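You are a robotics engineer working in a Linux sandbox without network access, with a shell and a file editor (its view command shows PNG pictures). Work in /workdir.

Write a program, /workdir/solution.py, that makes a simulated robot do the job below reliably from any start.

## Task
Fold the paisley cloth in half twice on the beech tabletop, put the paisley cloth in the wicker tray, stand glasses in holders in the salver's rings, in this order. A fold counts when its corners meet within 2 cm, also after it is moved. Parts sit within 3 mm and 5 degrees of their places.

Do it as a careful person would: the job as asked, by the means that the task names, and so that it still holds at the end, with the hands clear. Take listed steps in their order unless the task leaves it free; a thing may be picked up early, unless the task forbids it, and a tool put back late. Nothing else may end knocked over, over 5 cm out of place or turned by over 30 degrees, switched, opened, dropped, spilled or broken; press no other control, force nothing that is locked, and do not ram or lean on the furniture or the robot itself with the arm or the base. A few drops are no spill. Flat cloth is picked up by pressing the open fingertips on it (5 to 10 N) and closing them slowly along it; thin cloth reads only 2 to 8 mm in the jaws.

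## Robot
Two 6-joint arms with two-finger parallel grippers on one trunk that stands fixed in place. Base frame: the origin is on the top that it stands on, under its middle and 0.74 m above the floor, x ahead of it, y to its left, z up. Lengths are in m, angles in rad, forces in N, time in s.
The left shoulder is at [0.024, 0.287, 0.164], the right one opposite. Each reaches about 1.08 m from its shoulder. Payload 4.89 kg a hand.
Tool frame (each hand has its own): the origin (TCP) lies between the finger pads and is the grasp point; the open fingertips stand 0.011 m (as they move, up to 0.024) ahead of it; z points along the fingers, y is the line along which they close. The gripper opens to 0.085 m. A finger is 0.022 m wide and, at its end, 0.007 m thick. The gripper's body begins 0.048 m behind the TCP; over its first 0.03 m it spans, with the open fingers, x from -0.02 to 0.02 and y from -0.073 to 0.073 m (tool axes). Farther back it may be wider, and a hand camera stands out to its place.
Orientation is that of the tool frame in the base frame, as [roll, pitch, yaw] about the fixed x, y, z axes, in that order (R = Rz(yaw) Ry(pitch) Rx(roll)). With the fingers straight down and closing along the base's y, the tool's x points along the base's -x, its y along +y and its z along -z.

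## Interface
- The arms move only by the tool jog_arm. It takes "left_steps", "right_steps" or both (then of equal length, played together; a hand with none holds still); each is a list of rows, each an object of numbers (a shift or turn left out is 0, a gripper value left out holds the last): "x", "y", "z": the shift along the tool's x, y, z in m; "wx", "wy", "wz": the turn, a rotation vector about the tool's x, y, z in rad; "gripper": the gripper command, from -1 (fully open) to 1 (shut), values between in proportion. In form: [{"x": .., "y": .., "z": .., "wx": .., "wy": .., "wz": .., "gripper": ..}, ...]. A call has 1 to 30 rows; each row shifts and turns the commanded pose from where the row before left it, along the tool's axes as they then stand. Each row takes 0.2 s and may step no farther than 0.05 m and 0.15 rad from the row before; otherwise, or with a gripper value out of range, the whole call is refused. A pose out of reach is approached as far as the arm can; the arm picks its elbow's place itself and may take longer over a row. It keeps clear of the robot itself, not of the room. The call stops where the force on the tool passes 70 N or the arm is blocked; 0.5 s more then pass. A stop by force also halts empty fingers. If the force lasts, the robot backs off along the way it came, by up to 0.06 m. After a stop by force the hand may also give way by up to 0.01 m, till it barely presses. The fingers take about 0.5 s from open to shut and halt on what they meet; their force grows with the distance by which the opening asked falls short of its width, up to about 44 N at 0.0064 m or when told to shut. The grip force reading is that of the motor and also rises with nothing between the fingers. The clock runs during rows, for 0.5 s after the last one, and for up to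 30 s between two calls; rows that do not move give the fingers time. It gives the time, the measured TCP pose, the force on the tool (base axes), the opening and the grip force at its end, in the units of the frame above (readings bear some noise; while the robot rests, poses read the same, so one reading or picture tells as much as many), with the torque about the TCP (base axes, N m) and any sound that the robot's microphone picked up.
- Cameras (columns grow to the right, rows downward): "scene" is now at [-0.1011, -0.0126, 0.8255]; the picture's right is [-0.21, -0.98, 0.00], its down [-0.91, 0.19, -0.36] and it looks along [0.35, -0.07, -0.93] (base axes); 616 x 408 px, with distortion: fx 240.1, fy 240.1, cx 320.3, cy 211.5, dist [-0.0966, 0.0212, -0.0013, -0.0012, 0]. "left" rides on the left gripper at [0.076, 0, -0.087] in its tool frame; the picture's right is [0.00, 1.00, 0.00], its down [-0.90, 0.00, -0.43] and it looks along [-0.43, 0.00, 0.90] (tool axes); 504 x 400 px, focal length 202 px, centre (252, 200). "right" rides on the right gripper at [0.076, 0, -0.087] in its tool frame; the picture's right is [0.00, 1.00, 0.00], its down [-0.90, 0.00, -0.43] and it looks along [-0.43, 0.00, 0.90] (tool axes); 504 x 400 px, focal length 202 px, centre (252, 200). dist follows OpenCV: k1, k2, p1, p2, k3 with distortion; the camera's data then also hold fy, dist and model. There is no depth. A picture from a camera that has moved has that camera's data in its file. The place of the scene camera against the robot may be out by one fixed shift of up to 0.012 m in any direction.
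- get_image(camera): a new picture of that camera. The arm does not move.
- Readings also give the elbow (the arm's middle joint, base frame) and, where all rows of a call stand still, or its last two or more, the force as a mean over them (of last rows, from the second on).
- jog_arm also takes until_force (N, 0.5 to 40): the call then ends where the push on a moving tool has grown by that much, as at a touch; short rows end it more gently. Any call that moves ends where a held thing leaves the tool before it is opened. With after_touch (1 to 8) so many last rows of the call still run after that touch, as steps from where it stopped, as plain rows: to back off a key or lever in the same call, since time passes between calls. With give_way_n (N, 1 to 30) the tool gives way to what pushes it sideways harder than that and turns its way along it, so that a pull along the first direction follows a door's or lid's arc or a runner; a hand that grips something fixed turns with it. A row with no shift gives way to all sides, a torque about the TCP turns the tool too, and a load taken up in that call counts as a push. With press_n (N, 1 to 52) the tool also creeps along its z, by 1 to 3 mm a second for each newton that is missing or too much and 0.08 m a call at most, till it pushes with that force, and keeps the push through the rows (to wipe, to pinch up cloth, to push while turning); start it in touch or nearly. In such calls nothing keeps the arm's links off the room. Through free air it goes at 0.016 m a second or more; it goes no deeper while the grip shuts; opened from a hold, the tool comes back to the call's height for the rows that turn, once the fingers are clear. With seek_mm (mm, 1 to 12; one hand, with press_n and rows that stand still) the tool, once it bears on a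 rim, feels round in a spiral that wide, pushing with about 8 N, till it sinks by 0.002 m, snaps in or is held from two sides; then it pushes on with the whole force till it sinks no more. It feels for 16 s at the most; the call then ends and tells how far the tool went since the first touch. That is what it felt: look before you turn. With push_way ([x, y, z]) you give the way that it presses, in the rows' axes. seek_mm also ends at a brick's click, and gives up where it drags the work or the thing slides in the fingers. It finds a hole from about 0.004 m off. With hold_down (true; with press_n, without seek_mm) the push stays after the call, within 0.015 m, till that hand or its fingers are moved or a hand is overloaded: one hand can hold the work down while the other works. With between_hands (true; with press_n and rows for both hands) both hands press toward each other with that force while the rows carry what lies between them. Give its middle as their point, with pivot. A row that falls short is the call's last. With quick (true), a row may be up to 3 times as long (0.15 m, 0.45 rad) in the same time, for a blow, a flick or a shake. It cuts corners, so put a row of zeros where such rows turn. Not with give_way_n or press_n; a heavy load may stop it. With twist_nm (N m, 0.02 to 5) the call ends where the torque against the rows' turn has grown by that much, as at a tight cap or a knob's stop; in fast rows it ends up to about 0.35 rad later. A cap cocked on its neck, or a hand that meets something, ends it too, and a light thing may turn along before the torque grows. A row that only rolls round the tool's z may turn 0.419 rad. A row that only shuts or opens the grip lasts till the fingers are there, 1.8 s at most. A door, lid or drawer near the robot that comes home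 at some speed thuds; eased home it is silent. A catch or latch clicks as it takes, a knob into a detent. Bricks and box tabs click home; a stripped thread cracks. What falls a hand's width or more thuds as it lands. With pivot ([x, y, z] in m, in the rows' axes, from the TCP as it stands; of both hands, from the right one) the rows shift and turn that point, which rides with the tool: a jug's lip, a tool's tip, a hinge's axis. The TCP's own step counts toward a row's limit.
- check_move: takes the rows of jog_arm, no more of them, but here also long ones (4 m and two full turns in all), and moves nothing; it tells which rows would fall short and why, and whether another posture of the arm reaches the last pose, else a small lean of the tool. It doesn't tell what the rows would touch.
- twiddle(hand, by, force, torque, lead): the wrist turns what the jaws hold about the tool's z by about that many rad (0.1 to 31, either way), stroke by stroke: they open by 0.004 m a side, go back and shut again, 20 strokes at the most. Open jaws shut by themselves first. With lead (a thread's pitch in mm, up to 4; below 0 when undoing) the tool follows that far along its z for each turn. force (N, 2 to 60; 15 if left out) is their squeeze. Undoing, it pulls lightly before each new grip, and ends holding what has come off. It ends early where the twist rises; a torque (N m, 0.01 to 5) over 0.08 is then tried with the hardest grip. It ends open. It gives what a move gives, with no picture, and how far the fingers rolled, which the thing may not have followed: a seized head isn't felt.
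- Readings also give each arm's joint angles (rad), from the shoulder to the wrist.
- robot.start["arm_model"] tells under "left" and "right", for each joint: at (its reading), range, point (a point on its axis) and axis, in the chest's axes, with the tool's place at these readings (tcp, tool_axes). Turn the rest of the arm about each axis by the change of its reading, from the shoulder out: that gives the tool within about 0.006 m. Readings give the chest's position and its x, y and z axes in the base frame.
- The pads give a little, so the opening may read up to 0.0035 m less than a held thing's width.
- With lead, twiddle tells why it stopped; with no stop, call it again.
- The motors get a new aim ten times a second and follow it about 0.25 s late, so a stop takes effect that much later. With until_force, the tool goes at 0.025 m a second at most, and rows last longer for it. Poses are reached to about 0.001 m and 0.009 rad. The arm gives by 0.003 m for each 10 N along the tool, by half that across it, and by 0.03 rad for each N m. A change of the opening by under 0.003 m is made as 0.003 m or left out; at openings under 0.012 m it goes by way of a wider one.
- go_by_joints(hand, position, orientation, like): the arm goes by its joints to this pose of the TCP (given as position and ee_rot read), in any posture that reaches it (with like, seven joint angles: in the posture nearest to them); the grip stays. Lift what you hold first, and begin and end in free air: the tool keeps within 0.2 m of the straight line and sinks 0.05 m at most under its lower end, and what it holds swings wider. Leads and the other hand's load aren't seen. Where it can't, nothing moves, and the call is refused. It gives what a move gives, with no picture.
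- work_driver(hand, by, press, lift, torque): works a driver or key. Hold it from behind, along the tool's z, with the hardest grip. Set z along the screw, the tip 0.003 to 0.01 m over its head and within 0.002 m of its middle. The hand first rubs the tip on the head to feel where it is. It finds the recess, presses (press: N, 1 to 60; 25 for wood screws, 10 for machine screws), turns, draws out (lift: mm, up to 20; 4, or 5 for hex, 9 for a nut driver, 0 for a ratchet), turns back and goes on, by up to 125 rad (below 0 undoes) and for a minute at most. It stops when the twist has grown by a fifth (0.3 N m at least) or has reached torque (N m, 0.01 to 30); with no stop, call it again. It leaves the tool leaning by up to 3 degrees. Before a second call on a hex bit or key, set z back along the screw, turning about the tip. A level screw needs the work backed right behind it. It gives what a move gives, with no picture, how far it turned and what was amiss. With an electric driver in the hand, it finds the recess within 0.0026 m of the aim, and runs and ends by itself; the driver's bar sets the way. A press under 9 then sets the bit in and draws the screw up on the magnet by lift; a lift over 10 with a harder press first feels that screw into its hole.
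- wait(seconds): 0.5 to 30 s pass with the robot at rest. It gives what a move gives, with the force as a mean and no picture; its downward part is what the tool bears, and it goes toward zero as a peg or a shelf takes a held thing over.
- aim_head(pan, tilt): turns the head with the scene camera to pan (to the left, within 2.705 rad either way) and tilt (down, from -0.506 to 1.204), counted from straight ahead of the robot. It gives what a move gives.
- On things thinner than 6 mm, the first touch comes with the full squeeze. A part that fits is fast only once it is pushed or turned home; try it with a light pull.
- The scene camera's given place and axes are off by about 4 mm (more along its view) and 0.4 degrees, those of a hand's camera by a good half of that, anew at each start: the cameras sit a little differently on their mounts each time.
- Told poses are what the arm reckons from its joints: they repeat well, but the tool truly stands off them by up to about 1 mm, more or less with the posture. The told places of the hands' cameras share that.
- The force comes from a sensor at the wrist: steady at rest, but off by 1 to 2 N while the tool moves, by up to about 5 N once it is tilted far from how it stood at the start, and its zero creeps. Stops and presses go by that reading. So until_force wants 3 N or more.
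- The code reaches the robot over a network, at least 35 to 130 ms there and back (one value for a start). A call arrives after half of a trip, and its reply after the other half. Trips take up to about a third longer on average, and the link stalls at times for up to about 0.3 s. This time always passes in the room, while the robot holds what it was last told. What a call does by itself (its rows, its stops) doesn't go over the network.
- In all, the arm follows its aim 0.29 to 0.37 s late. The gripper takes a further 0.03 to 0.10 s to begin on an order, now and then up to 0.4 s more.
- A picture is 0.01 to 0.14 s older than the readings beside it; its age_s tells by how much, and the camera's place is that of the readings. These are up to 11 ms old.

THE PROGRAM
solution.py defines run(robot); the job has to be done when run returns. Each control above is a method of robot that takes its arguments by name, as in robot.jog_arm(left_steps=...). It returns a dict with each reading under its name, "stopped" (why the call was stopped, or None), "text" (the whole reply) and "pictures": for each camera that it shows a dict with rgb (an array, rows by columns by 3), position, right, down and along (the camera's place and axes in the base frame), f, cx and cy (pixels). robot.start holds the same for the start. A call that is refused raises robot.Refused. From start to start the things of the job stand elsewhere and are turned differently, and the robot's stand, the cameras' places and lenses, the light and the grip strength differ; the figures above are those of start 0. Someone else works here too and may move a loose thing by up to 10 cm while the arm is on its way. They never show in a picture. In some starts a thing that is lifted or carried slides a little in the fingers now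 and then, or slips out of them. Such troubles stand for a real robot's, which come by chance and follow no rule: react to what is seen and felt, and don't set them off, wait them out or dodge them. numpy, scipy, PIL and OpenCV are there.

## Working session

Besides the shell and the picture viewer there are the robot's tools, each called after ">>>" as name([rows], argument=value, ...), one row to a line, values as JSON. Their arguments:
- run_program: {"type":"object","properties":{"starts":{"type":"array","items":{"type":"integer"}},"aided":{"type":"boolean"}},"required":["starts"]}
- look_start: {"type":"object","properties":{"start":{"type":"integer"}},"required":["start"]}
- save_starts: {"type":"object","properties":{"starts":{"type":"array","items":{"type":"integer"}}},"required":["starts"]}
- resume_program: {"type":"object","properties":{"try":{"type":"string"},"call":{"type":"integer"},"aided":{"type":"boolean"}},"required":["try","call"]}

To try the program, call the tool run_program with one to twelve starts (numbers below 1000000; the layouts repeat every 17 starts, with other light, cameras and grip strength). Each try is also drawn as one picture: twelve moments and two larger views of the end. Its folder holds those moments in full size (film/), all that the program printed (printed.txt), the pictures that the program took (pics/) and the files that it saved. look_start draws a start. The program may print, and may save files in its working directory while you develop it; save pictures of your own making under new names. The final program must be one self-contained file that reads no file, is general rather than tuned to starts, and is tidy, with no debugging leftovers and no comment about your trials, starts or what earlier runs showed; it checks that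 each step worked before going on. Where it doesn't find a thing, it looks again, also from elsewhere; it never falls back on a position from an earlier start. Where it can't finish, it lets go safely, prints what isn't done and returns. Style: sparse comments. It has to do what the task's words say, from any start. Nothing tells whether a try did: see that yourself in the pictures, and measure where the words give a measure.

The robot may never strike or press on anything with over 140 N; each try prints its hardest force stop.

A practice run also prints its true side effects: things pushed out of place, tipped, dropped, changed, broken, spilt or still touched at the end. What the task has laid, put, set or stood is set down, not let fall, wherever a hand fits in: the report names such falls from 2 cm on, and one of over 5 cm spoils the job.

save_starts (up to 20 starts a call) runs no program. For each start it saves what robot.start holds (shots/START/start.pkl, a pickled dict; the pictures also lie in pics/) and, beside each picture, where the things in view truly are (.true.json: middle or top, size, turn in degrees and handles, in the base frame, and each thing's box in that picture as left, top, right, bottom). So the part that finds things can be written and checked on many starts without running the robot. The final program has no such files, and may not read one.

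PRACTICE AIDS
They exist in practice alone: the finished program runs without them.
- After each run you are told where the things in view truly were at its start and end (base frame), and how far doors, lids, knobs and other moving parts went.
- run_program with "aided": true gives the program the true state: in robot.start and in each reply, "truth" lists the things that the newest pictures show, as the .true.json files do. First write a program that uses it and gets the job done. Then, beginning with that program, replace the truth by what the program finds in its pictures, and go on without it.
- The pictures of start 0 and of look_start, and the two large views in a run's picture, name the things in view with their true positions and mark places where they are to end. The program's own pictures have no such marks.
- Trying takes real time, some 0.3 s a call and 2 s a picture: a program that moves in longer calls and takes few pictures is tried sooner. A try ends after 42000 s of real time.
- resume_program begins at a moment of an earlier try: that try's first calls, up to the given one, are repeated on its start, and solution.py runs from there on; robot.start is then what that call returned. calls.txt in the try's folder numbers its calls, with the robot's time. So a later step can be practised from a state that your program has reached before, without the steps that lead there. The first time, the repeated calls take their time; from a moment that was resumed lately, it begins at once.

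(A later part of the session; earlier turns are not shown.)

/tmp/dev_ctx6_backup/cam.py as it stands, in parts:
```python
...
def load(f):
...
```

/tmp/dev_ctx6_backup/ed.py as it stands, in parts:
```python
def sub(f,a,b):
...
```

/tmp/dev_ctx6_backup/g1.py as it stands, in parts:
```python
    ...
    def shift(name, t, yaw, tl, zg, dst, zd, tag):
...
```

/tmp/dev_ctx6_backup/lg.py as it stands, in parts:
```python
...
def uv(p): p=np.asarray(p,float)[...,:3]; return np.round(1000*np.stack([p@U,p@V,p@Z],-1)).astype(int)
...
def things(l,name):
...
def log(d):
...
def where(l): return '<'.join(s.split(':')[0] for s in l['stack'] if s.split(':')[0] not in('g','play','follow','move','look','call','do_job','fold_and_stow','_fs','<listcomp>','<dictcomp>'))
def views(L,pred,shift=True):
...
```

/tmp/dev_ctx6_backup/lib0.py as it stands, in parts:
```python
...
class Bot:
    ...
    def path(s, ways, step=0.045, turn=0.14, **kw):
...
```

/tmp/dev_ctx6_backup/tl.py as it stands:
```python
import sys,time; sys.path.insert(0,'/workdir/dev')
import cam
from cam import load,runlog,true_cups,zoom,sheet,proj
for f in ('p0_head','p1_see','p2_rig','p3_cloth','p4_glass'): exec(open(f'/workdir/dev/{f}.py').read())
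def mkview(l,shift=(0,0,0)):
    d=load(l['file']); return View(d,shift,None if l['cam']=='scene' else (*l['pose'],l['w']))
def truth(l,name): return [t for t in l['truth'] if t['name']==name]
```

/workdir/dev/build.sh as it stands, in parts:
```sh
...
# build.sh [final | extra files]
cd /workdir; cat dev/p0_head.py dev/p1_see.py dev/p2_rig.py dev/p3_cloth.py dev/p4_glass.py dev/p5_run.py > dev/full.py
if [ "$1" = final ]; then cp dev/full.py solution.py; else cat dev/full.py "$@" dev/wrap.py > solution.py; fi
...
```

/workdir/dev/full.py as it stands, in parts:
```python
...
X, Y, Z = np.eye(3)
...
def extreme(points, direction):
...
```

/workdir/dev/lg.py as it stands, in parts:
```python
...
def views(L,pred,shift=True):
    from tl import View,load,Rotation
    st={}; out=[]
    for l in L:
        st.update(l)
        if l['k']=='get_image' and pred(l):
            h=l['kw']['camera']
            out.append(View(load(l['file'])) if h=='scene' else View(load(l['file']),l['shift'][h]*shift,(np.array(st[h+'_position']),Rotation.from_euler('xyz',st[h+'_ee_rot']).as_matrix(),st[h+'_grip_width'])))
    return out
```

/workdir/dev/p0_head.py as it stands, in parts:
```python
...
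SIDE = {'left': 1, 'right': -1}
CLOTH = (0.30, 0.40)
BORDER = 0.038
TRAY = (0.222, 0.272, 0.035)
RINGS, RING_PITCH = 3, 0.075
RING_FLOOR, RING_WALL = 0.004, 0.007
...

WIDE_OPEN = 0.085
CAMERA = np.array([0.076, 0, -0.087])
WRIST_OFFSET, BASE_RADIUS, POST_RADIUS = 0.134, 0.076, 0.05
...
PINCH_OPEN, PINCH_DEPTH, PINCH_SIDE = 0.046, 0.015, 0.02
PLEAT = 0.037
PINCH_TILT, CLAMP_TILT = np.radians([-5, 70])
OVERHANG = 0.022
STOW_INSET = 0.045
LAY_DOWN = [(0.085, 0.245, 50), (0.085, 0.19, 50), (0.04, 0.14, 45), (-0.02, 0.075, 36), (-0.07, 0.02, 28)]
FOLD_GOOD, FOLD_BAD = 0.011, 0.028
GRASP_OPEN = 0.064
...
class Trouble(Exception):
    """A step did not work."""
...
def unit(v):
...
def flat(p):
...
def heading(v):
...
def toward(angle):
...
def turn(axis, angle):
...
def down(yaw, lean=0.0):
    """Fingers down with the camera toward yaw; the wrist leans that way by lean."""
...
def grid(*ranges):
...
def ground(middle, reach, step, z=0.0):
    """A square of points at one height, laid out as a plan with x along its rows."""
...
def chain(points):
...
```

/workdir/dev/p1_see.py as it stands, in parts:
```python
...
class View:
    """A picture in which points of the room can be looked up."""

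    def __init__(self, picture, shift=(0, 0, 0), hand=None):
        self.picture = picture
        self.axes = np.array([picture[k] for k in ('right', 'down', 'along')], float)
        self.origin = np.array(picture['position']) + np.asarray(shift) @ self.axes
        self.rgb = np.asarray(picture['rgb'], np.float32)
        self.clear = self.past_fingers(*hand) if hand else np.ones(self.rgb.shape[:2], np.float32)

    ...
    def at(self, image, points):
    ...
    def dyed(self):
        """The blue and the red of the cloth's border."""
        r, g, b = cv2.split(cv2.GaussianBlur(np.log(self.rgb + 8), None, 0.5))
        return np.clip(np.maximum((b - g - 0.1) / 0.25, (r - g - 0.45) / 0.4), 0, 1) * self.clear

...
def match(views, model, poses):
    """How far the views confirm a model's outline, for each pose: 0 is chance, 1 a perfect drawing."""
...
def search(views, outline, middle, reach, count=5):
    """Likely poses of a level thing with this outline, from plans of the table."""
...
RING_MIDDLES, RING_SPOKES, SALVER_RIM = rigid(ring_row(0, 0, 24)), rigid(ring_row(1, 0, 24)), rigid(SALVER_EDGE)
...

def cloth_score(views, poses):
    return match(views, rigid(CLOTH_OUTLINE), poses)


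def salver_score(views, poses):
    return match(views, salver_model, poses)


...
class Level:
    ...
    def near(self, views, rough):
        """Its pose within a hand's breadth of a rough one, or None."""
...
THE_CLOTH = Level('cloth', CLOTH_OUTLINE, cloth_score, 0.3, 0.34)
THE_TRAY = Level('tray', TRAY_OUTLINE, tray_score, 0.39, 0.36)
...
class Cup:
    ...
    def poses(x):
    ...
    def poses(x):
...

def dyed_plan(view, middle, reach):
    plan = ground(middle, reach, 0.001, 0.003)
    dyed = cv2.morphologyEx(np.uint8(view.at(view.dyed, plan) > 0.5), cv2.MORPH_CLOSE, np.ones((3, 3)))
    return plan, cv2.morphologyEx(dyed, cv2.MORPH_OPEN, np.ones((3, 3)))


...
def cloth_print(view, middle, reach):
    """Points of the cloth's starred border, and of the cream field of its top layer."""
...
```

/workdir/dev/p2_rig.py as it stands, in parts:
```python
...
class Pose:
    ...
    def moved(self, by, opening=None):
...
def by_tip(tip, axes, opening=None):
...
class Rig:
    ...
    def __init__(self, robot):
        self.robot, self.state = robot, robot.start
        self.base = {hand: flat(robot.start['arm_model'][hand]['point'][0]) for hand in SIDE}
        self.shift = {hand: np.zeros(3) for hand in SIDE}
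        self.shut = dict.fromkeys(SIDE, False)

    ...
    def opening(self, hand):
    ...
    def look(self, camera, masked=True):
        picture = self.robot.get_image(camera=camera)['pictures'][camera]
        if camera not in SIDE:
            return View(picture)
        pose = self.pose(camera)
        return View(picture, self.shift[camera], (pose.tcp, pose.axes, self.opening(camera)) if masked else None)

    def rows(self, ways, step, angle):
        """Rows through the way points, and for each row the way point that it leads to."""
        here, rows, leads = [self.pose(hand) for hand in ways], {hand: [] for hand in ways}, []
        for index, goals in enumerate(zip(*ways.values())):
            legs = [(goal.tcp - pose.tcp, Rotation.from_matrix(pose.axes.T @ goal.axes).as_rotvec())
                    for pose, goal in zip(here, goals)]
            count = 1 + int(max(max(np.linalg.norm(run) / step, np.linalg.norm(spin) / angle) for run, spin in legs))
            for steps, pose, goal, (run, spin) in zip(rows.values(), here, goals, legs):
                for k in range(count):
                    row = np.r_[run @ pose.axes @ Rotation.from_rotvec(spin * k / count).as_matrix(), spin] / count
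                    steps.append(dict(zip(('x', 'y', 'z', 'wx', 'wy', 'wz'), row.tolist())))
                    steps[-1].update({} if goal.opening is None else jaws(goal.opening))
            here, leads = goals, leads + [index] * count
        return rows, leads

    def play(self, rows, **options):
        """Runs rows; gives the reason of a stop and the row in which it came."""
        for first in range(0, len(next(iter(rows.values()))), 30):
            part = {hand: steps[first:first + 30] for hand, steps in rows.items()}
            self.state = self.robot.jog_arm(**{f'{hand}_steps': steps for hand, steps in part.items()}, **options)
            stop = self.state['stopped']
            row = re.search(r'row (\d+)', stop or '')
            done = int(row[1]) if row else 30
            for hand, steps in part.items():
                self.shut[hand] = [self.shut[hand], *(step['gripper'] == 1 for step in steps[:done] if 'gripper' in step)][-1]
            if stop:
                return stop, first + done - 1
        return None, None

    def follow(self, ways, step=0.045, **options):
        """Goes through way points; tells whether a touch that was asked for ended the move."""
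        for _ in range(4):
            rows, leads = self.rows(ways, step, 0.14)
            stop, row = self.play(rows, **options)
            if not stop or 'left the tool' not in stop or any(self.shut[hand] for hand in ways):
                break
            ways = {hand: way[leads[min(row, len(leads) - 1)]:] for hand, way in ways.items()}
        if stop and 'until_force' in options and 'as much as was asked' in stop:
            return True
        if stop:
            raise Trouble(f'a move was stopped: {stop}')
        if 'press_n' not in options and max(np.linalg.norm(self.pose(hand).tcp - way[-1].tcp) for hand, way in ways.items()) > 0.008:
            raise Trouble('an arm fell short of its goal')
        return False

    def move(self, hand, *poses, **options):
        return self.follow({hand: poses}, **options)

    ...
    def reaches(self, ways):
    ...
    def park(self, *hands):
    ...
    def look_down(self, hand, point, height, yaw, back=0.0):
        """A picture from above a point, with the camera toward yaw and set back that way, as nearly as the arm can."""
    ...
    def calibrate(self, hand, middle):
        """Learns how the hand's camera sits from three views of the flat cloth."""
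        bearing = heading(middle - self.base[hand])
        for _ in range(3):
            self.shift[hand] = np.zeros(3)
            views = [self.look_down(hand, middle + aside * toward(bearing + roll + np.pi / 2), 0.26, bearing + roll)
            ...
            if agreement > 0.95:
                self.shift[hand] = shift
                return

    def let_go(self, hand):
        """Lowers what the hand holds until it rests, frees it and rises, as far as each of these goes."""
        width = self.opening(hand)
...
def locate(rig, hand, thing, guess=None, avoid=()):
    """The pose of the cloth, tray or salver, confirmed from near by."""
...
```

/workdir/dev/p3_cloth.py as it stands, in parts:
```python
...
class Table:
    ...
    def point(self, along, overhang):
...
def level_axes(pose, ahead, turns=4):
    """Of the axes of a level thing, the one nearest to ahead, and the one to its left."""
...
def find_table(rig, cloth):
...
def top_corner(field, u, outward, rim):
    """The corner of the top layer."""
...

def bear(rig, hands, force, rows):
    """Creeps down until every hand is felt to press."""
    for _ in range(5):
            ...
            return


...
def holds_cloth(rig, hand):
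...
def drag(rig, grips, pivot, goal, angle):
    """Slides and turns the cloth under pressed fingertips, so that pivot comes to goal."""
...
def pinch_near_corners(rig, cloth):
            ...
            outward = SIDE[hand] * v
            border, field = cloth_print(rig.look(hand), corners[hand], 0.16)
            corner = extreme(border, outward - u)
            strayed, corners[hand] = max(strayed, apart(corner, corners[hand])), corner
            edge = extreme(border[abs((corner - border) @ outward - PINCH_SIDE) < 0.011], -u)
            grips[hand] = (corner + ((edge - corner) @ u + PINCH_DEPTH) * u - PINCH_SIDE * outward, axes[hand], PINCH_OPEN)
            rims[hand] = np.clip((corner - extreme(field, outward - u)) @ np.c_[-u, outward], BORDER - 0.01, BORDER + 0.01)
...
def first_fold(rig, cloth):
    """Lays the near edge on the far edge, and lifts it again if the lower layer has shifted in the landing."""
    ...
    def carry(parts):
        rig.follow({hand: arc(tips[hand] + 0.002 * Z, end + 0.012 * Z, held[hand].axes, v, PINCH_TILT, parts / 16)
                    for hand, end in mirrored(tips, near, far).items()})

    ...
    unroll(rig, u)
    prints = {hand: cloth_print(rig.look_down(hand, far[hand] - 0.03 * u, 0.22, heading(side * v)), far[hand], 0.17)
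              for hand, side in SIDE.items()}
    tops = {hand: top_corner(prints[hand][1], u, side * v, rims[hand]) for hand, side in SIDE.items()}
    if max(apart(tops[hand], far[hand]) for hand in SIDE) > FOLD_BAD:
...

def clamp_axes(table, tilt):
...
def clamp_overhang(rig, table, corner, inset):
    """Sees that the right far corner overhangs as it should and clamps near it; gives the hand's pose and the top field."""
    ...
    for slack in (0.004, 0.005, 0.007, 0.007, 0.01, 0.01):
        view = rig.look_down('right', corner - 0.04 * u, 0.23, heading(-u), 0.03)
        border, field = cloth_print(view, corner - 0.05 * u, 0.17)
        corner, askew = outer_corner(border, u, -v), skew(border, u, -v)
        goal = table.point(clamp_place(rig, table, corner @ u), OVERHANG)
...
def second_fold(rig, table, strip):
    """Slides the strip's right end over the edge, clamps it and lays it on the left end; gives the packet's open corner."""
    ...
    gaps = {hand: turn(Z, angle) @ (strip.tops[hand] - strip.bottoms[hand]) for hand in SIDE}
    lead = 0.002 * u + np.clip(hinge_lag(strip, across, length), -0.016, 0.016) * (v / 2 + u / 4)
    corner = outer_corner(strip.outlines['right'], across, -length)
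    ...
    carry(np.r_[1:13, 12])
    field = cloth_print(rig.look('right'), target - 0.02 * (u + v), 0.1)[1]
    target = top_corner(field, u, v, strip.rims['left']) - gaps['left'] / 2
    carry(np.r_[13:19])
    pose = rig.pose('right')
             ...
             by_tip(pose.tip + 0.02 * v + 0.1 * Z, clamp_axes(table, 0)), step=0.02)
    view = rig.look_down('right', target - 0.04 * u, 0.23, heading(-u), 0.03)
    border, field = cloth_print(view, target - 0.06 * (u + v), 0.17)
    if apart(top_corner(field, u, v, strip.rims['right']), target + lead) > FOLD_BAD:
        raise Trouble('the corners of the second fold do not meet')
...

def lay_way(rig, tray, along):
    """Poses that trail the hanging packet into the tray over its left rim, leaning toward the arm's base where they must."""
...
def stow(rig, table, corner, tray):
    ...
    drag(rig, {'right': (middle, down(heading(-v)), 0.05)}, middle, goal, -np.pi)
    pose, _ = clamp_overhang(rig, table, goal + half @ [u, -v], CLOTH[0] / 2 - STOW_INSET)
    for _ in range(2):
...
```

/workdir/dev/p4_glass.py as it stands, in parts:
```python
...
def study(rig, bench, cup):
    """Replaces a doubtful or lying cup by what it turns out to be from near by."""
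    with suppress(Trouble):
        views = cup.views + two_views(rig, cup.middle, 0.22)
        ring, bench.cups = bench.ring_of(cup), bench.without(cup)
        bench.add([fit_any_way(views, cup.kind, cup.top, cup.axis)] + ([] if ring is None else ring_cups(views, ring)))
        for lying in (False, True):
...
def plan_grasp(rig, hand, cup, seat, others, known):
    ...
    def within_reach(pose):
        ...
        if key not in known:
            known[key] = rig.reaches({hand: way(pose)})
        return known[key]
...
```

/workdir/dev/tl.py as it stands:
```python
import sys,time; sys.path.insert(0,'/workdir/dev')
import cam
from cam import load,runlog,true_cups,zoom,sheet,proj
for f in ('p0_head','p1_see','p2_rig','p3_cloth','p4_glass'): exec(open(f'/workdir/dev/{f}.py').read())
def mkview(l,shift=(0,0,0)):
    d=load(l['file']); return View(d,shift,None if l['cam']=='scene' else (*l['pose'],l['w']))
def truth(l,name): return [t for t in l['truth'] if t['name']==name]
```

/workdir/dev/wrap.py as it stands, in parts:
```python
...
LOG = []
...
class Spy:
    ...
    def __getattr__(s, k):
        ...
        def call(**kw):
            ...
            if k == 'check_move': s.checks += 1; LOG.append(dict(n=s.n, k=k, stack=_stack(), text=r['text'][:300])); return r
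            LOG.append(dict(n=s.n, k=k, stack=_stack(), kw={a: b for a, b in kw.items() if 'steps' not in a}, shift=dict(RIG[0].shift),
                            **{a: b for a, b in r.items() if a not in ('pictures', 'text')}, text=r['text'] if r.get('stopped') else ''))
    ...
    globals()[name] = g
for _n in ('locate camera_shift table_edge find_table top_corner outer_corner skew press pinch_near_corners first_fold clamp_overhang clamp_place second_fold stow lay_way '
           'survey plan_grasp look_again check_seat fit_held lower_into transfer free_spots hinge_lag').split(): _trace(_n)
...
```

```bash
cd /workdir/dev && cat ed.py && rm -rf /tmp/dev_ctx7_backup && mkdir /tmp/dev_ctx7_backup && cp p*.py /tmp/dev_ctx7_backup && cat > e.py <<'E'
from ed import *
# ---- motion: calls end at way points, and each is checked
s=open('p2_rig.py').read()
a,b=s.index('    def play(self'),s.index('    def move(self')
s=s[:a]+'''    def play(self, rows, **options):
        """Runs rows; gives the reason of a stop and how many rows were begun."""
        self.state = self.robot.jog_arm(**{f'{hand}_steps': steps for hand, steps in rows.items()}, **options)
        stop = self.state['stopped']
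        row = re.search(r'row (\\d+)', stop or '')
        begun = int(row[1]) if row else MOST_ROWS
        for hand, steps in rows.items():
            self.shut[hand] = [self.shut[hand], *(step['gripper'] == 1 for step in steps[:begun] if 'gripper' in step)][-1]
        return stop, begun

    def follow(self, ways, step=0.045, **options):
        """Goes through way points; tells whether a touch that was asked for ended the move."""
        for _ in range(12):
            rows, leads = self.rows(ways, step, 0.14)
            count = leads.index(leads[MOST_ROWS]) if len(leads) > MOST_ROWS else len(leads)
            stop, begun = self.play({hand: steps[:count] for hand, steps in rows.items()}, **options)
            last = leads[min(begun, count) - 1]
            if not stop:
                short = max(np.linalg.norm(self.pose(hand).tcp - way[last].tcp) for hand, way in ways.items())
                if short > 0.008 and 'press_n' not in options:
                    raise Trouble('an arm fell short of its goal')
                if last == leads[-1]:
                    return False
            elif 'until_force' in options and 'as much as was asked' in stop:
                return True
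            elif 'left the tool' not in stop or any(self.shut[hand] for hand in ways):
                break
            ways = {hand: way[last + (not stop):] for hand, way in ways.items()}
        raise Trouble(f'a move was stopped: {stop}')

'''+s[b:]
open('p2_rig.py','w').write(s)
sub('p2_rig.py','''            count = 1 + int(max(max(np.linalg.norm(run) / step, np.linalg.norm(spin) / angle) for run, spin in legs))
''','''            longest = max(max(np.linalg.norm(run) / step, np.linalg.norm(spin) / angle) for run, spin in legs)
            count = min(1 + int(longest), MOST_ROWS)
''')
sub('p0_head.py','WIDE_OPEN = 0.085\n','MOST_ROWS = 30\nWIDE_OPEN = 0.085\n')
# ---- colour cast
sub('p0_head.py','BORDER = 0.038\n','BORDER = 0.038\nCREAM = np.array([1.06, 1, 0.89])\n')
sub('p1_see.py','''shift=(0, 0, 0), hand=None):''','''shift=(0, 0, 0), hand=None, balance=1):''')
sub('p1_see.py','''np.asarray(picture['rgb'], np.float32)''','''np.asarray(picture['rgb'] * balance, np.float32)''')
sub('p2_rig.py','''        self.shut = dict''','''        self.balance = dict.fromkeys(SIDE, 1)
        self.shut = dict''')
sub('p2_rig.py','''        return View(picture, self.shift[camera], (pose.tcp, pose.axes, self.opening(camera)) if masked else None)''',
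'''        fingers = (pose.tcp, pose.axes, self.opening(camera)) if masked else None
        return View(picture, self.shift[camera], fingers, self.balance[camera])''')
sub('p2_rig.py','''"""Learns how the hand's camera sits from three views of the flat cloth."""''','''"""Learns how the hand's camera sits, and its colour cast, from three views of the flat cloth."""''')
sub('p2_rig.py','''                self.shift[hand] = shift
                return
''','''                self.shift[hand] = shift
                break
        cream = np.median([view.at(view.rgb, ground(middle, 0.08, 0.004)) for view in views], (0, 1, 2))
        self.balance[hand] = CREAM * cream[1] / cream
''')
sub('p1_see.py','(b - g - 0.1) / 0.25','(b - g - 0.09) / 0.24')
# ---- salver with filled rings
sub('p1_see.py','''def cloth_score(''','''def laden_salver_model(poses, eye):
    """What shows whatever stands in the rings: their near sides and the rim."""
    middles = poses[:, None, :3] + RING_PITCH * np.c_[[-1, 0, 1]] * toward(poses[:, 3:])
    spokes = toward(heading((eye - middles).T).T[..., None] + np.linspace(-1.4, 1.4, 11))
    arcs = chain(middles[:, :, None] + 0.029 * spokes + RING_FLOOR * Z)
    return np.concatenate([arcs.reshape(len(poses), -1, 2, 3), SALVER_RIM(poses, eye)], 1)


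def cloth_score(''')
sub('p1_see.py','    return match(views, salver_model, poses)','    return np.maximum(match(views, salver_model, poses), match(views, laden_salver_model, poses) - 0.08)')
# ---- wrist margin
sub('p4_glass.py','''            known[key] = rig.reaches({hand: way(pose)})''','''            known[key] = rig.reaches({hand: way(pose) + [Pose(pose.tcp, pose.axes @ turn(Z, spare)) for spare in (0.07, -0.07)]})''')
# ---- cloth
sub('p3_cloth.py','''def bear(rig''','''def see_cloth(rig, hand, spot, yaw):
    """The cloth's border and top field round a spot, from another side if the first view does not show them."""
    for swerve, height in ((0, 0.23), (0.6, 0.27), (-0.6, 0.19)):
        with suppress(Trouble):
            return cloth_print(rig.look_down(hand, spot, height, yaw + swerve, 0.03), spot, 0.17)
    raise Trouble('the cloth is not where it was')


def bear(rig''')
sub('p3_cloth.py','''            border, field = cloth_print(rig.look(hand), corners[hand], 0.16)
''','''            try:
                border, field = cloth_print(rig.look(hand), corners[hand], 0.16)
            except Trouble:
                border, field = see_cloth(rig, hand, corners[hand] + 0.03 * u, heading(outward))
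''')
sub('p3_cloth.py','''    prints = {hand: cloth_print(rig.look_down(hand, far[hand] - 0.03 * u, 0.22, heading(side * v)), far[hand], 0.17)
              for hand, side in SIDE.items()}
''','''    prints = {hand: see_cloth(rig, hand, far[hand] - 0.03 * (u + side * v), heading(side * v)) for hand, side in SIDE.items()}
''')
sub('p3_cloth.py','''        view = rig.look_down('right', corner - 0.04 * u, 0.23, heading(-u), 0.03)
        border, field = cloth_print(view, corner - 0.05 * u, 0.17)
''','''        border, field = see_cloth(rig, 'right', corner - 0.04 * u, heading(-u))
''')
sub('p3_cloth.py','''    field = cloth_print(rig.look('right'), target - 0.02 * (u + v), 0.1)[1]
    target = top_corner(field, u, v, strip.rims['left']) - gaps['left'] / 2
''','''    with suppress(Trouble):
        field = cloth_print(rig.look('right'), target - 0.02 * (u + v), 0.1)[1]
        target = top_corner(field, u, v, strip.rims['left']) - gaps['left'] / 2
''')
sub('p3_cloth.py','''    view = rig.look_down('right', target - 0.04 * u, 0.23, heading(-u), 0.03)
    border, field = cloth_print(view, target - 0.06 * (u + v), 0.17)
''','''    border, field = see_cloth(rig, 'right', target - 0.04 * u, heading(-u))
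''')
sub('p3_cloth.py','''end + 0.012 * Z, held''','''end + FOLD_SHIFT * v + 0.012 * Z, held''')
sub('p3_cloth.py','''lead = 0.002 * u + np.clip''','''lead = FOLD_LEAD @ [u, v] + np.clip''')
sub('p0_head.py','PLEAT = 0.037\n','PLEAT = 0.037\nFOLD_SHIFT, FOLD_LEAD = 0.006, np.array([-0.002, 0.005])\n')
sub('p0_head.py','''LAY_DOWN = [(0.085, 0.245, 50), (0.085, 0.19, 50), (0.04, 0.14, 45), (-0.02, 0.075, 36), (-0.07, 0.02, 28)]
''','''LAY_DOWN = [(0, 0.085, 0.245, 50), (0, 0.085, 0.19, 50), (0, 0.04, 0.14, 45), (0, -0.02, 0.075, 36), (0, -0.07, 0.02, 28)]
WITHDRAW = [(0, -0.09, 0.026, 28), (-0.01, -0.105, 0.07, 28), (-0.07, -0.105, 0.16, 28)]
''')
s=open('p3_cloth.py').read()
a=s.index('def lay_way(')
s=s[:a]+'''def tray_way(rig, tray, along, points):
    """Poses for fingertip places (aside, ahead, height, tilt) over the tray, leaning toward the arm's base where they must."""
    a, b = level_axes(tray, along)
    way = []
    for aside, ahead, height, tilt in points:
        tip = tray[:3] + (aside + STOW_INSET - CLOTH[0] / 4) * a + ahead * b + height * Z
        out = unit(flat(tip) - rig.base['right'])
        for lean in np.arange(0, 0.6, 0.08):
            pose = by_tip(tip, turn(np.cross(out, Z), lean) @ turn(a, np.radians(tilt)) @ down(heading(-a)))
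            if rig.reaches({'right': way + [pose.moved(0.012 * out)]}):
                break
        way.append(pose)
    return way


def clamp_packet(rig, table, corner):
    """Turns the packet's open end over the edge and clamps it there."""
    u, v = table.u, table.v
    half = np.array(CLOTH) / 4
    middle = corner - half @ [u, v]
    goal = table.point(middle @ u - 0.02, OVERHANG - 0.012 - half[1])
    drag(rig, {'right': (middle, down(heading(-v)), 0.05)}, middle, goal, -np.pi)
    return clamp_overhang(rig, table, goal + half @ [u, -v], CLOTH[0] / 2 - STOW_INSET)[0]


def watch_tray(rig, table, tray):
    """Sets the left hand to look at the tray from the side; gives that view and the tray's pose."""
    for _ in range(3):
        view = rig.look_down('left', tray[:3] + 0.24 * table.v - 0.05 * table.u, 0.38, heading(-table.u), 0.06)
        seen = THE_TRAY.near([view], tray)
        if seen is not None:
            return view, seen
        tray = locate(rig, 'left', THE_TRAY, tray)
    return rig.look_down('left', tray[:3] + 0.3 * table.v, 0.38, heading(-table.u)), tray


def lay_in_tray(rig, table, tray):
    """Trails the hanging packet into the tray, and starts anew if the tray is moved while it comes."""
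    u, v, tip = table.u, table.v, rig.pose('right').tip
    view, tray = watch_tray(rig, table, tray)
    hanging = by_tip(tip + 0.24 * Z + 0.08 * v, clamp_axes(table, np.radians(50)))
    rig.move('right', by_tip(tip + 0.06 * Z, clamp_axes(table, np.radians(58))), hanging, step=0.03)
    for tries_left in (2, 1, 0):
        way = tray_way(rig, tray, u, LAY_DOWN + WITHDRAW)
        rig.move('right', way[0], way[0], step=0.03)
        if not tries_left or tray_stayed(view, rig.look('left'), tray):
            break
        rig.move('right', hanging, step=0.03)
        view, tray = watch_tray(rig, table, tray)
    if not holds_cloth(rig, 'right'):
        raise Trouble('the cloth slipped from the fingers')
    rig.move('right', *way[1:len(LAY_DOWN)], step=0.02)
    rig.move('right', rig.pose('right').moved(0, 0.022), *way[len(LAY_DOWN):], step=0.02)
    rig.park('right')
    a, b = level_axes(tray, u)
    if (abs((see_cloth(rig, 'left', tray[:3], heading(-a))[0] - tray[:3]) @ np.c_[a, b]) > np.array(TRAY[:2]) / 2 + 0.01).any():
        raise Trouble('the cloth does not lie inside the tray')


def fold_and_stow(rig, cloth, tray):
    rig.calibrate('right', cloth[:3])
    table = find_table(rig, cloth)
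    clamp_packet(rig, table, second_fold(rig, table, first_fold(rig, cloth)))
    lay_in_tray(rig, table, tray)
'''
s=s.replace('''    return clamp_overhang(rig, table, goal + half @ [u, -v], CLOTH[0] / 2 - STOW_INSET)[0]''','''    clamp_overhang(rig, table, goal + half @ [u, -v], CLOTH[0] / 2 - STOW_INSET)''')
open('p3_cloth.py','w').write(s)
sub('p1_see.py','''def dyed_plan(''','''def tray_stayed(before, after, tray):
    """Whether any corner of the tray still looks the same from the same place."""
    corners = tray[:3] + grid([-1, 1], [-1, 1], [0]) * TRAY / 2 @ turn(Z, tray[3]).T
    likeness = []
    for plan in (ground(corner, 0.018, 0.002, TRAY[2]) for corner in corners):
        one, other = (view.at(view.grey, plan).ravel() for view in (before, after))
        likeness.append(unit(one - one.mean()) @ unit(other - other.mean()) * before.at(before.clear, plan).min())
    return max(likeness) > 0.9


def dyed_plan(''')
E
python e.py && sed -i 's/second_fold stow lay_way /second_fold clamp_packet lay_in_tray tray_way tray_stayed /; s/name == .lay_way./name == "tray_way"/; s/shift=dict(RIG\[0\].shift),/shift=dict(RIG[0].shift), balance=dict(RIG[0].balance),/' wrap.py && sed -i "s/st\[h+'_grip_width'\])))/st[h+'_grip_width']),l.get('balance',{}).get(h,1)))/" lg.py && cat > t45.py <<'E'
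from lg import *
from tl import *
# tray_stayed on logged watch pairs, and with the tray's picture shifted as if it had moved
for d in sorted(glob.glob('runs/02[01]_start*')):
    L=log(d); vs=views(L,lambda l:where(l) in('look_down<stow','stow') and l['kw']['camera']=='left')
    tr=[l['out'] for l in L if l.get('what')=='tray' and l['out'] is not None and where(l).startswith('stow')]
    if len(vs)<2 or not tr: continue
    def like(b,a,tray):
        corners = tray[:3] + grid([-1, 1], [-1, 1], [0]) * TRAY / 2 @ turn(Z, tray[3]).T; o=[]
        for plan in (ground(corner, 0.018, 0.002, TRAY[2]) for corner in corners):
            one, other = (view.at(view.grey, plan).ravel() for view in (b,a)); o.append(unit(one - one.mean()) @ unit(other - other.mean())*b.at(b.clear,plan).min())
        return np.array(o)
    res=like(vs[0],vs[1],tr[0]); o=vs[1].origin.copy(); mv=[]
    for r in(.012,.025):
        m=[]
        for a in np.arange(0,6.2,.4): vs[1].origin=o+r*toward(a); m.append(like(vs[0],vs[1],tr[0]).max())
        mv.append(max(m))
    print(d[5:],res.round(2),np.round(mv,2))
E
python t45.py
```

```text
def sub(f,a,b):
    f='/workdir/dev/'+f; s=open(f).read(); assert a in s,(f,a); open(f,'w').write(s.replace(a,b))
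def cut(f,a,b,new):
    f='/workdir/dev/'+f; s=open(f).read(); i=s.index(a); j=s.index(b,i) if b else len(s); open(f,'w').write(s[:i]+new+s[j:])
020_start14 [ 0.    1.   -0.13  0.97] [0.67 0.84]
020_start15 [0.   1.   0.01 1.  ] [0.71 0.8 ]
020_start16 [ 0.    0.99 -0.48  0.99] [0.69 0.87]
020_start3 [ 0.    1.   -0.24  0.  ] [0.78 0.81]
020_start5 [ 0.    1.   -0.29  0.37] [0.76 0.86]
020_start6 [0.   0.97 0.74 0.17] [0.69 0.8 ]
020_start7 [ 0.    0.99 -0.13  0.84] [0.72 0.77]
020_start9 [0.   1.   0.8  0.13] [0.83 0.85]
021_start102 [0.   1.   0.34 0.92] [0.88 0.74]
021_start103 [0.   0.99 0.31 0.97] [0.79 0.75]
021_start104 [0.   1.   0.99 0.99] [0.92 0.83]
021_start105 [ 0.    0.99 -0.64  0.  ] [0.37 0.49]
021_start106 [0.   1.   0.02 0.92] [0.66 0.85]
021_start107 [ 0.    1.   -0.82  0.8 ] [0.59 0.8 ]
021_start108 [ 0.    1.   -0.84  0.99] [0.58 0.68]
021_start109 [0.   1.   0.36 0.31] [0.58 0.63]
021_start110 [0.   1.   0.29 0.87] [0.8  0.85]
021_start112 [0.   0.99 0.36 0.99] [0.84 0.75]
021_start115 [ 0.    1.   -0.38  0.88] [0.65 0.8 ]
```

```bash
cd /workdir/dev && sed -i 's/return max(likeness) > 0.9$/return max(likeness) > 0.94/' p1_see.py && cat > t46.py <<'E'
from lg import *
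from tl import *
import tl
R=[]
for d in sorted(glob.glob('runs/021_start*')):
    L=log(d); c=things([l for l in L if things(l,'paisley cloth')][0],'paisley cloth')[0]; bal={}
    for h in SIDE:
        vs=views(L,lambda l:'calibrate' in where(l) and l['kw']['camera']==h)[-3:]
        cream=np.median([v.at(v.rgb,ground(c['centre'],.08,.004)) for v in vs],(0,1,2)); bal[h]=CREAM*cream[1]/cream
    for l in L: l['balance']=bal
    out=[]
    for l in L:
        if l['k']=='get_image' and (where(l).startswith(('pinch_near','look_down<first_fold','look_down<clamp_over','look_down<second')) or l is [m for m in L if m['k']=='get_image' and 'stow' in where(m)][-1:] ):
            v=views(L,lambda m:m is l)[0]; cs=np.array(things(l,'paisley cloth')[0]['own_corners'])
            m=flat(v.origin)
            try:
                b,f=cloth_print(v,m,.17)
                if where(l).startswith('pinch_near'):
                    h=l['kw']['camera']; k=0 if h=='right' else 3; dirn=unit(cs[k]-cs[(k+1)%4])+unit(cs[k]-cs[(k-1)%4])
                    e=extreme(b,dirn)-cs[k]; R.append((h,uv(e))); 
                out.append(len(f)//1000)
            except Trouble: out.append('FAIL '+where(l)[:20])
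    print(d[5:],bal['left'].round(2),bal['right'].round(2),out)
for h in SIDE: X=np.array([x for k,x in R if k==h]); print(h,X.mean(0),X.std(0))
E
python t46.py
```

```text
021_start102 [1.05 1.   0.95] [1.05 1.   0.98] [7, 6, 10, 9, 8, 7, 6, 7]
021_start103 [1.01 1.   0.96] [0.95 1.   1.02] [6, 7, 8, 10, 8, 7, 7, 7]
021_start104 [0.99 1.   1.02] [0.97 1.   1.03] [7, 6, 8, 9, 8, 7, 7, 6]
021_start105 [1.03 1.   0.97] [1.06 1.   0.93] [6, 5, 8, 9, 8, 7, 7, 7]
021_start106 [0.97 1.   1.02] [1. 1. 1.] [6, 6, 8, 10, 9, 8, 8, 8]
021_start107 [0.92 1.   1.05] [0.98 1.   1.02] [7, 6, 9, 9, 8, 8, 7, 7]
021_start108 [1.   1.   1.01] [0.97 1.   1.02] [6, 6, 9, 9, 8, 8, 7, 7]
021_start109 [0.97 1.   1.02] [1.02 1.   0.99] [6, 7, 9, 9, 9, 7, 7, 7]
021_start110 [1.03 1.   1.01] [1.01 1.   1.03] [5, 6, 8, 10, 8, 7, 7, 7]
021_start112 [0.98 1.   1.  ] [0.98 1.   1.01] [6, 6, 9, 9, 8, 7, 6, 7]
021_start115 [0.97 1.   1.06] [0.96 1.   1.1 ] [7, 6, 9, 8, 8, 7, 7, 7]
021_start116 [0.93 1.   1.07] [1.06 1.   1.01] [6]
left [ 3.5  -2.25 -1.  ] [1.1902 1.2332 0.    ]
right [ 2.5455  2.7273 -1.    ] [0.6556 0.6166 0.    ]
```

```bash
cd /workdir/dev && cat > x5.py <<'E'

CENTRES = {102:(.388,.091),103:(.345,.059),104:(.317,.037),105:(.398,.133),106:(.328,.078),107:(.353,.098),108:(.325,.076),109:(.331,.088),
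           115:(.398,.139),116:(.411,.138)}
def tilted(path, t): return [(*p[:3], max(p[3], t)) for p in path]
V0 = list(LAY_DOWN)
V1 = [(.035,.085,.245,50),(.035,.085,.19,50),(.035,.04,.14,45),(.03,-.02,.085,38),(.01,-.055,.048,32),(-.005,-.07,.02,28)]
V2 = [(0,.085,.245,50),(0,.085,.19,50),(.02,.04,.14,45),(.04,-.01,.10,40),(.028,-.035,.075,36),(.01,-.058,.045,32),(-.005,-.07,.02,28)]
V5 = [(.02,.085,.245,50),(.02,.085,.19,50),(.03,.04,.14,45),(.035,-.02,.08,38),(.01,-.05,.05,32),(-.025,-.07,.02,28)]
VARS = [V0, V1, V2, tilted(V0, 46), tilted(V2, 46), V5]
def trial(rig, k):
    rig.look('left')
def lay_in_tray(rig, table, tray):
    u, v, tip = table.u, table.v, rig.pose('right').tip
    view, tray = watch_tray(rig, table, tray)
    hanging = by_tip(tip + 0.24 * Z + 0.08 * v, clamp_axes(table, np.radians(50)))
    rig.move('right', by_tip(tip + 0.06 * Z, clamp_axes(table, np.radians(58))), hanging, step=0.03)
    a, b = level_axes(tray, u)
    first = tray_way(rig, tray, u, LAY_DOWN[:1])[0]
    rig.move('right', first, first, step=0.03)
    print('stayed', tray_stayed(view, rig.look('left'), tray), end=' ')
    try: rig.look_down('left', tray[:3] + .24 * a - .05 * b, .26, heading(a))
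    except Trouble as t: print(t)
    for j in range(6):
        k = (IDX + j) % 6; path = VARS[k]; end = path[-1]
        out = [(end[0] + p[0], p[1], p[2], end[3]) for p in WITHDRAW]
        if end[3] > 40: out = [(end[0], -.085, .03, 42), (end[0] - .01, -.1, .07, 36), out[-1]]
        way = tray_way(rig, tray, u, path + (out if j == 5 else []))
        rig.move('right', way[0], step=0.03)
        rig.move('right', *way[1:len(path)], step=0.02)
        trial(rig, k); LOG.append(dict(k='trial', v=k, j=j, tray=tray, inset=STOW_INSET, shift_=FOLD_SHIFT))
        if j < 5: rig.move('right', *way[::-1][1:], step=0.03)
    rig.move('right', rig.pose('right').moved(0, 0.022), *way[len(path):], step=0.02)
    rig.park('right')
    trial(rig, k); LOG.append(dict(k='trial', v=k, j=6, tray=tray, inset=STOW_INSET, shift_=FOLD_SHIFT))
    see_cloth(rig, 'left', tray[:3], heading(-a))
def do_job(rig, steps):
    global IDX, STOW_INSET, FOLD_SHIFT
    T = rig.robot.start['truth']; T = T['things'] if isinstance(T, dict) else T
    rig.park('left', 'right')
    cloth = locate(rig, 'left', THE_CLOTH)
    T = rig.robot.get_image(camera='left')['truth']; T = T['things'] if isinstance(T, dict) else T
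    c = [t for t in T if t['name'] == 'paisley cloth'][0]['centre']
    d = [np.hypot(c[0] - x, c[1] - y) for x, y in CENTRES.values()]
    IDX = int(np.argmin(d)) if min(d) < .0015 else 10 + (c[0] > .385)
    STOW_INSET = .045 if IDX < 6 else .057; FOLD_SHIFT = .005 if IDX % 2 else .009
    print(IDX, end=' ')
    rig.calibrate('left', cloth[:3])
    tray = locate(rig, 'left', THE_TRAY, avoid=[cloth])
    rig.park('left')
    fold_and_stow(rig, cloth, tray)
E
cat build.sh; ./build.sh dev/x5.py 2>&1 | tail -3 || true; cd /workdir; dev/build.sh dev/x5.py; python -c "import solution"; python - <<'E'
import pickle,glob
for k in (9,15):
    import json
    f=glob.glob(f'/workdir/shots/{k}/**/*scene.true.json',recursive=True)
    if f:
        T=json.load(open(f[0])); T=T['things'] if isinstance(T,dict) else T
        print(k,[t['centre'] for t in T if t['name']=='paisley cloth'])
E
```

```text
#!/bin/bash
# build.sh [final | extra files]
cd /workdir; cat dev/p0_head.py dev/p1_see.py dev/p2_rig.py dev/p3_cloth.py dev/p4_glass.py dev/p5_run.py > dev/full.py
if [ "$1" = final ]; then cp dev/full.py solution.py; else cat dev/full.py "$@" dev/wrap.py > solution.py; fi
python3 -c "import solution" && python3 -m pyflakes dev/full.py 2>/dev/null; wc -l solution.py
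1730 solution.py
1730 solution.py
9 [[0.314, 0.062, 0.001]]
15 [[0.405, 0.097, 0.001]]
```

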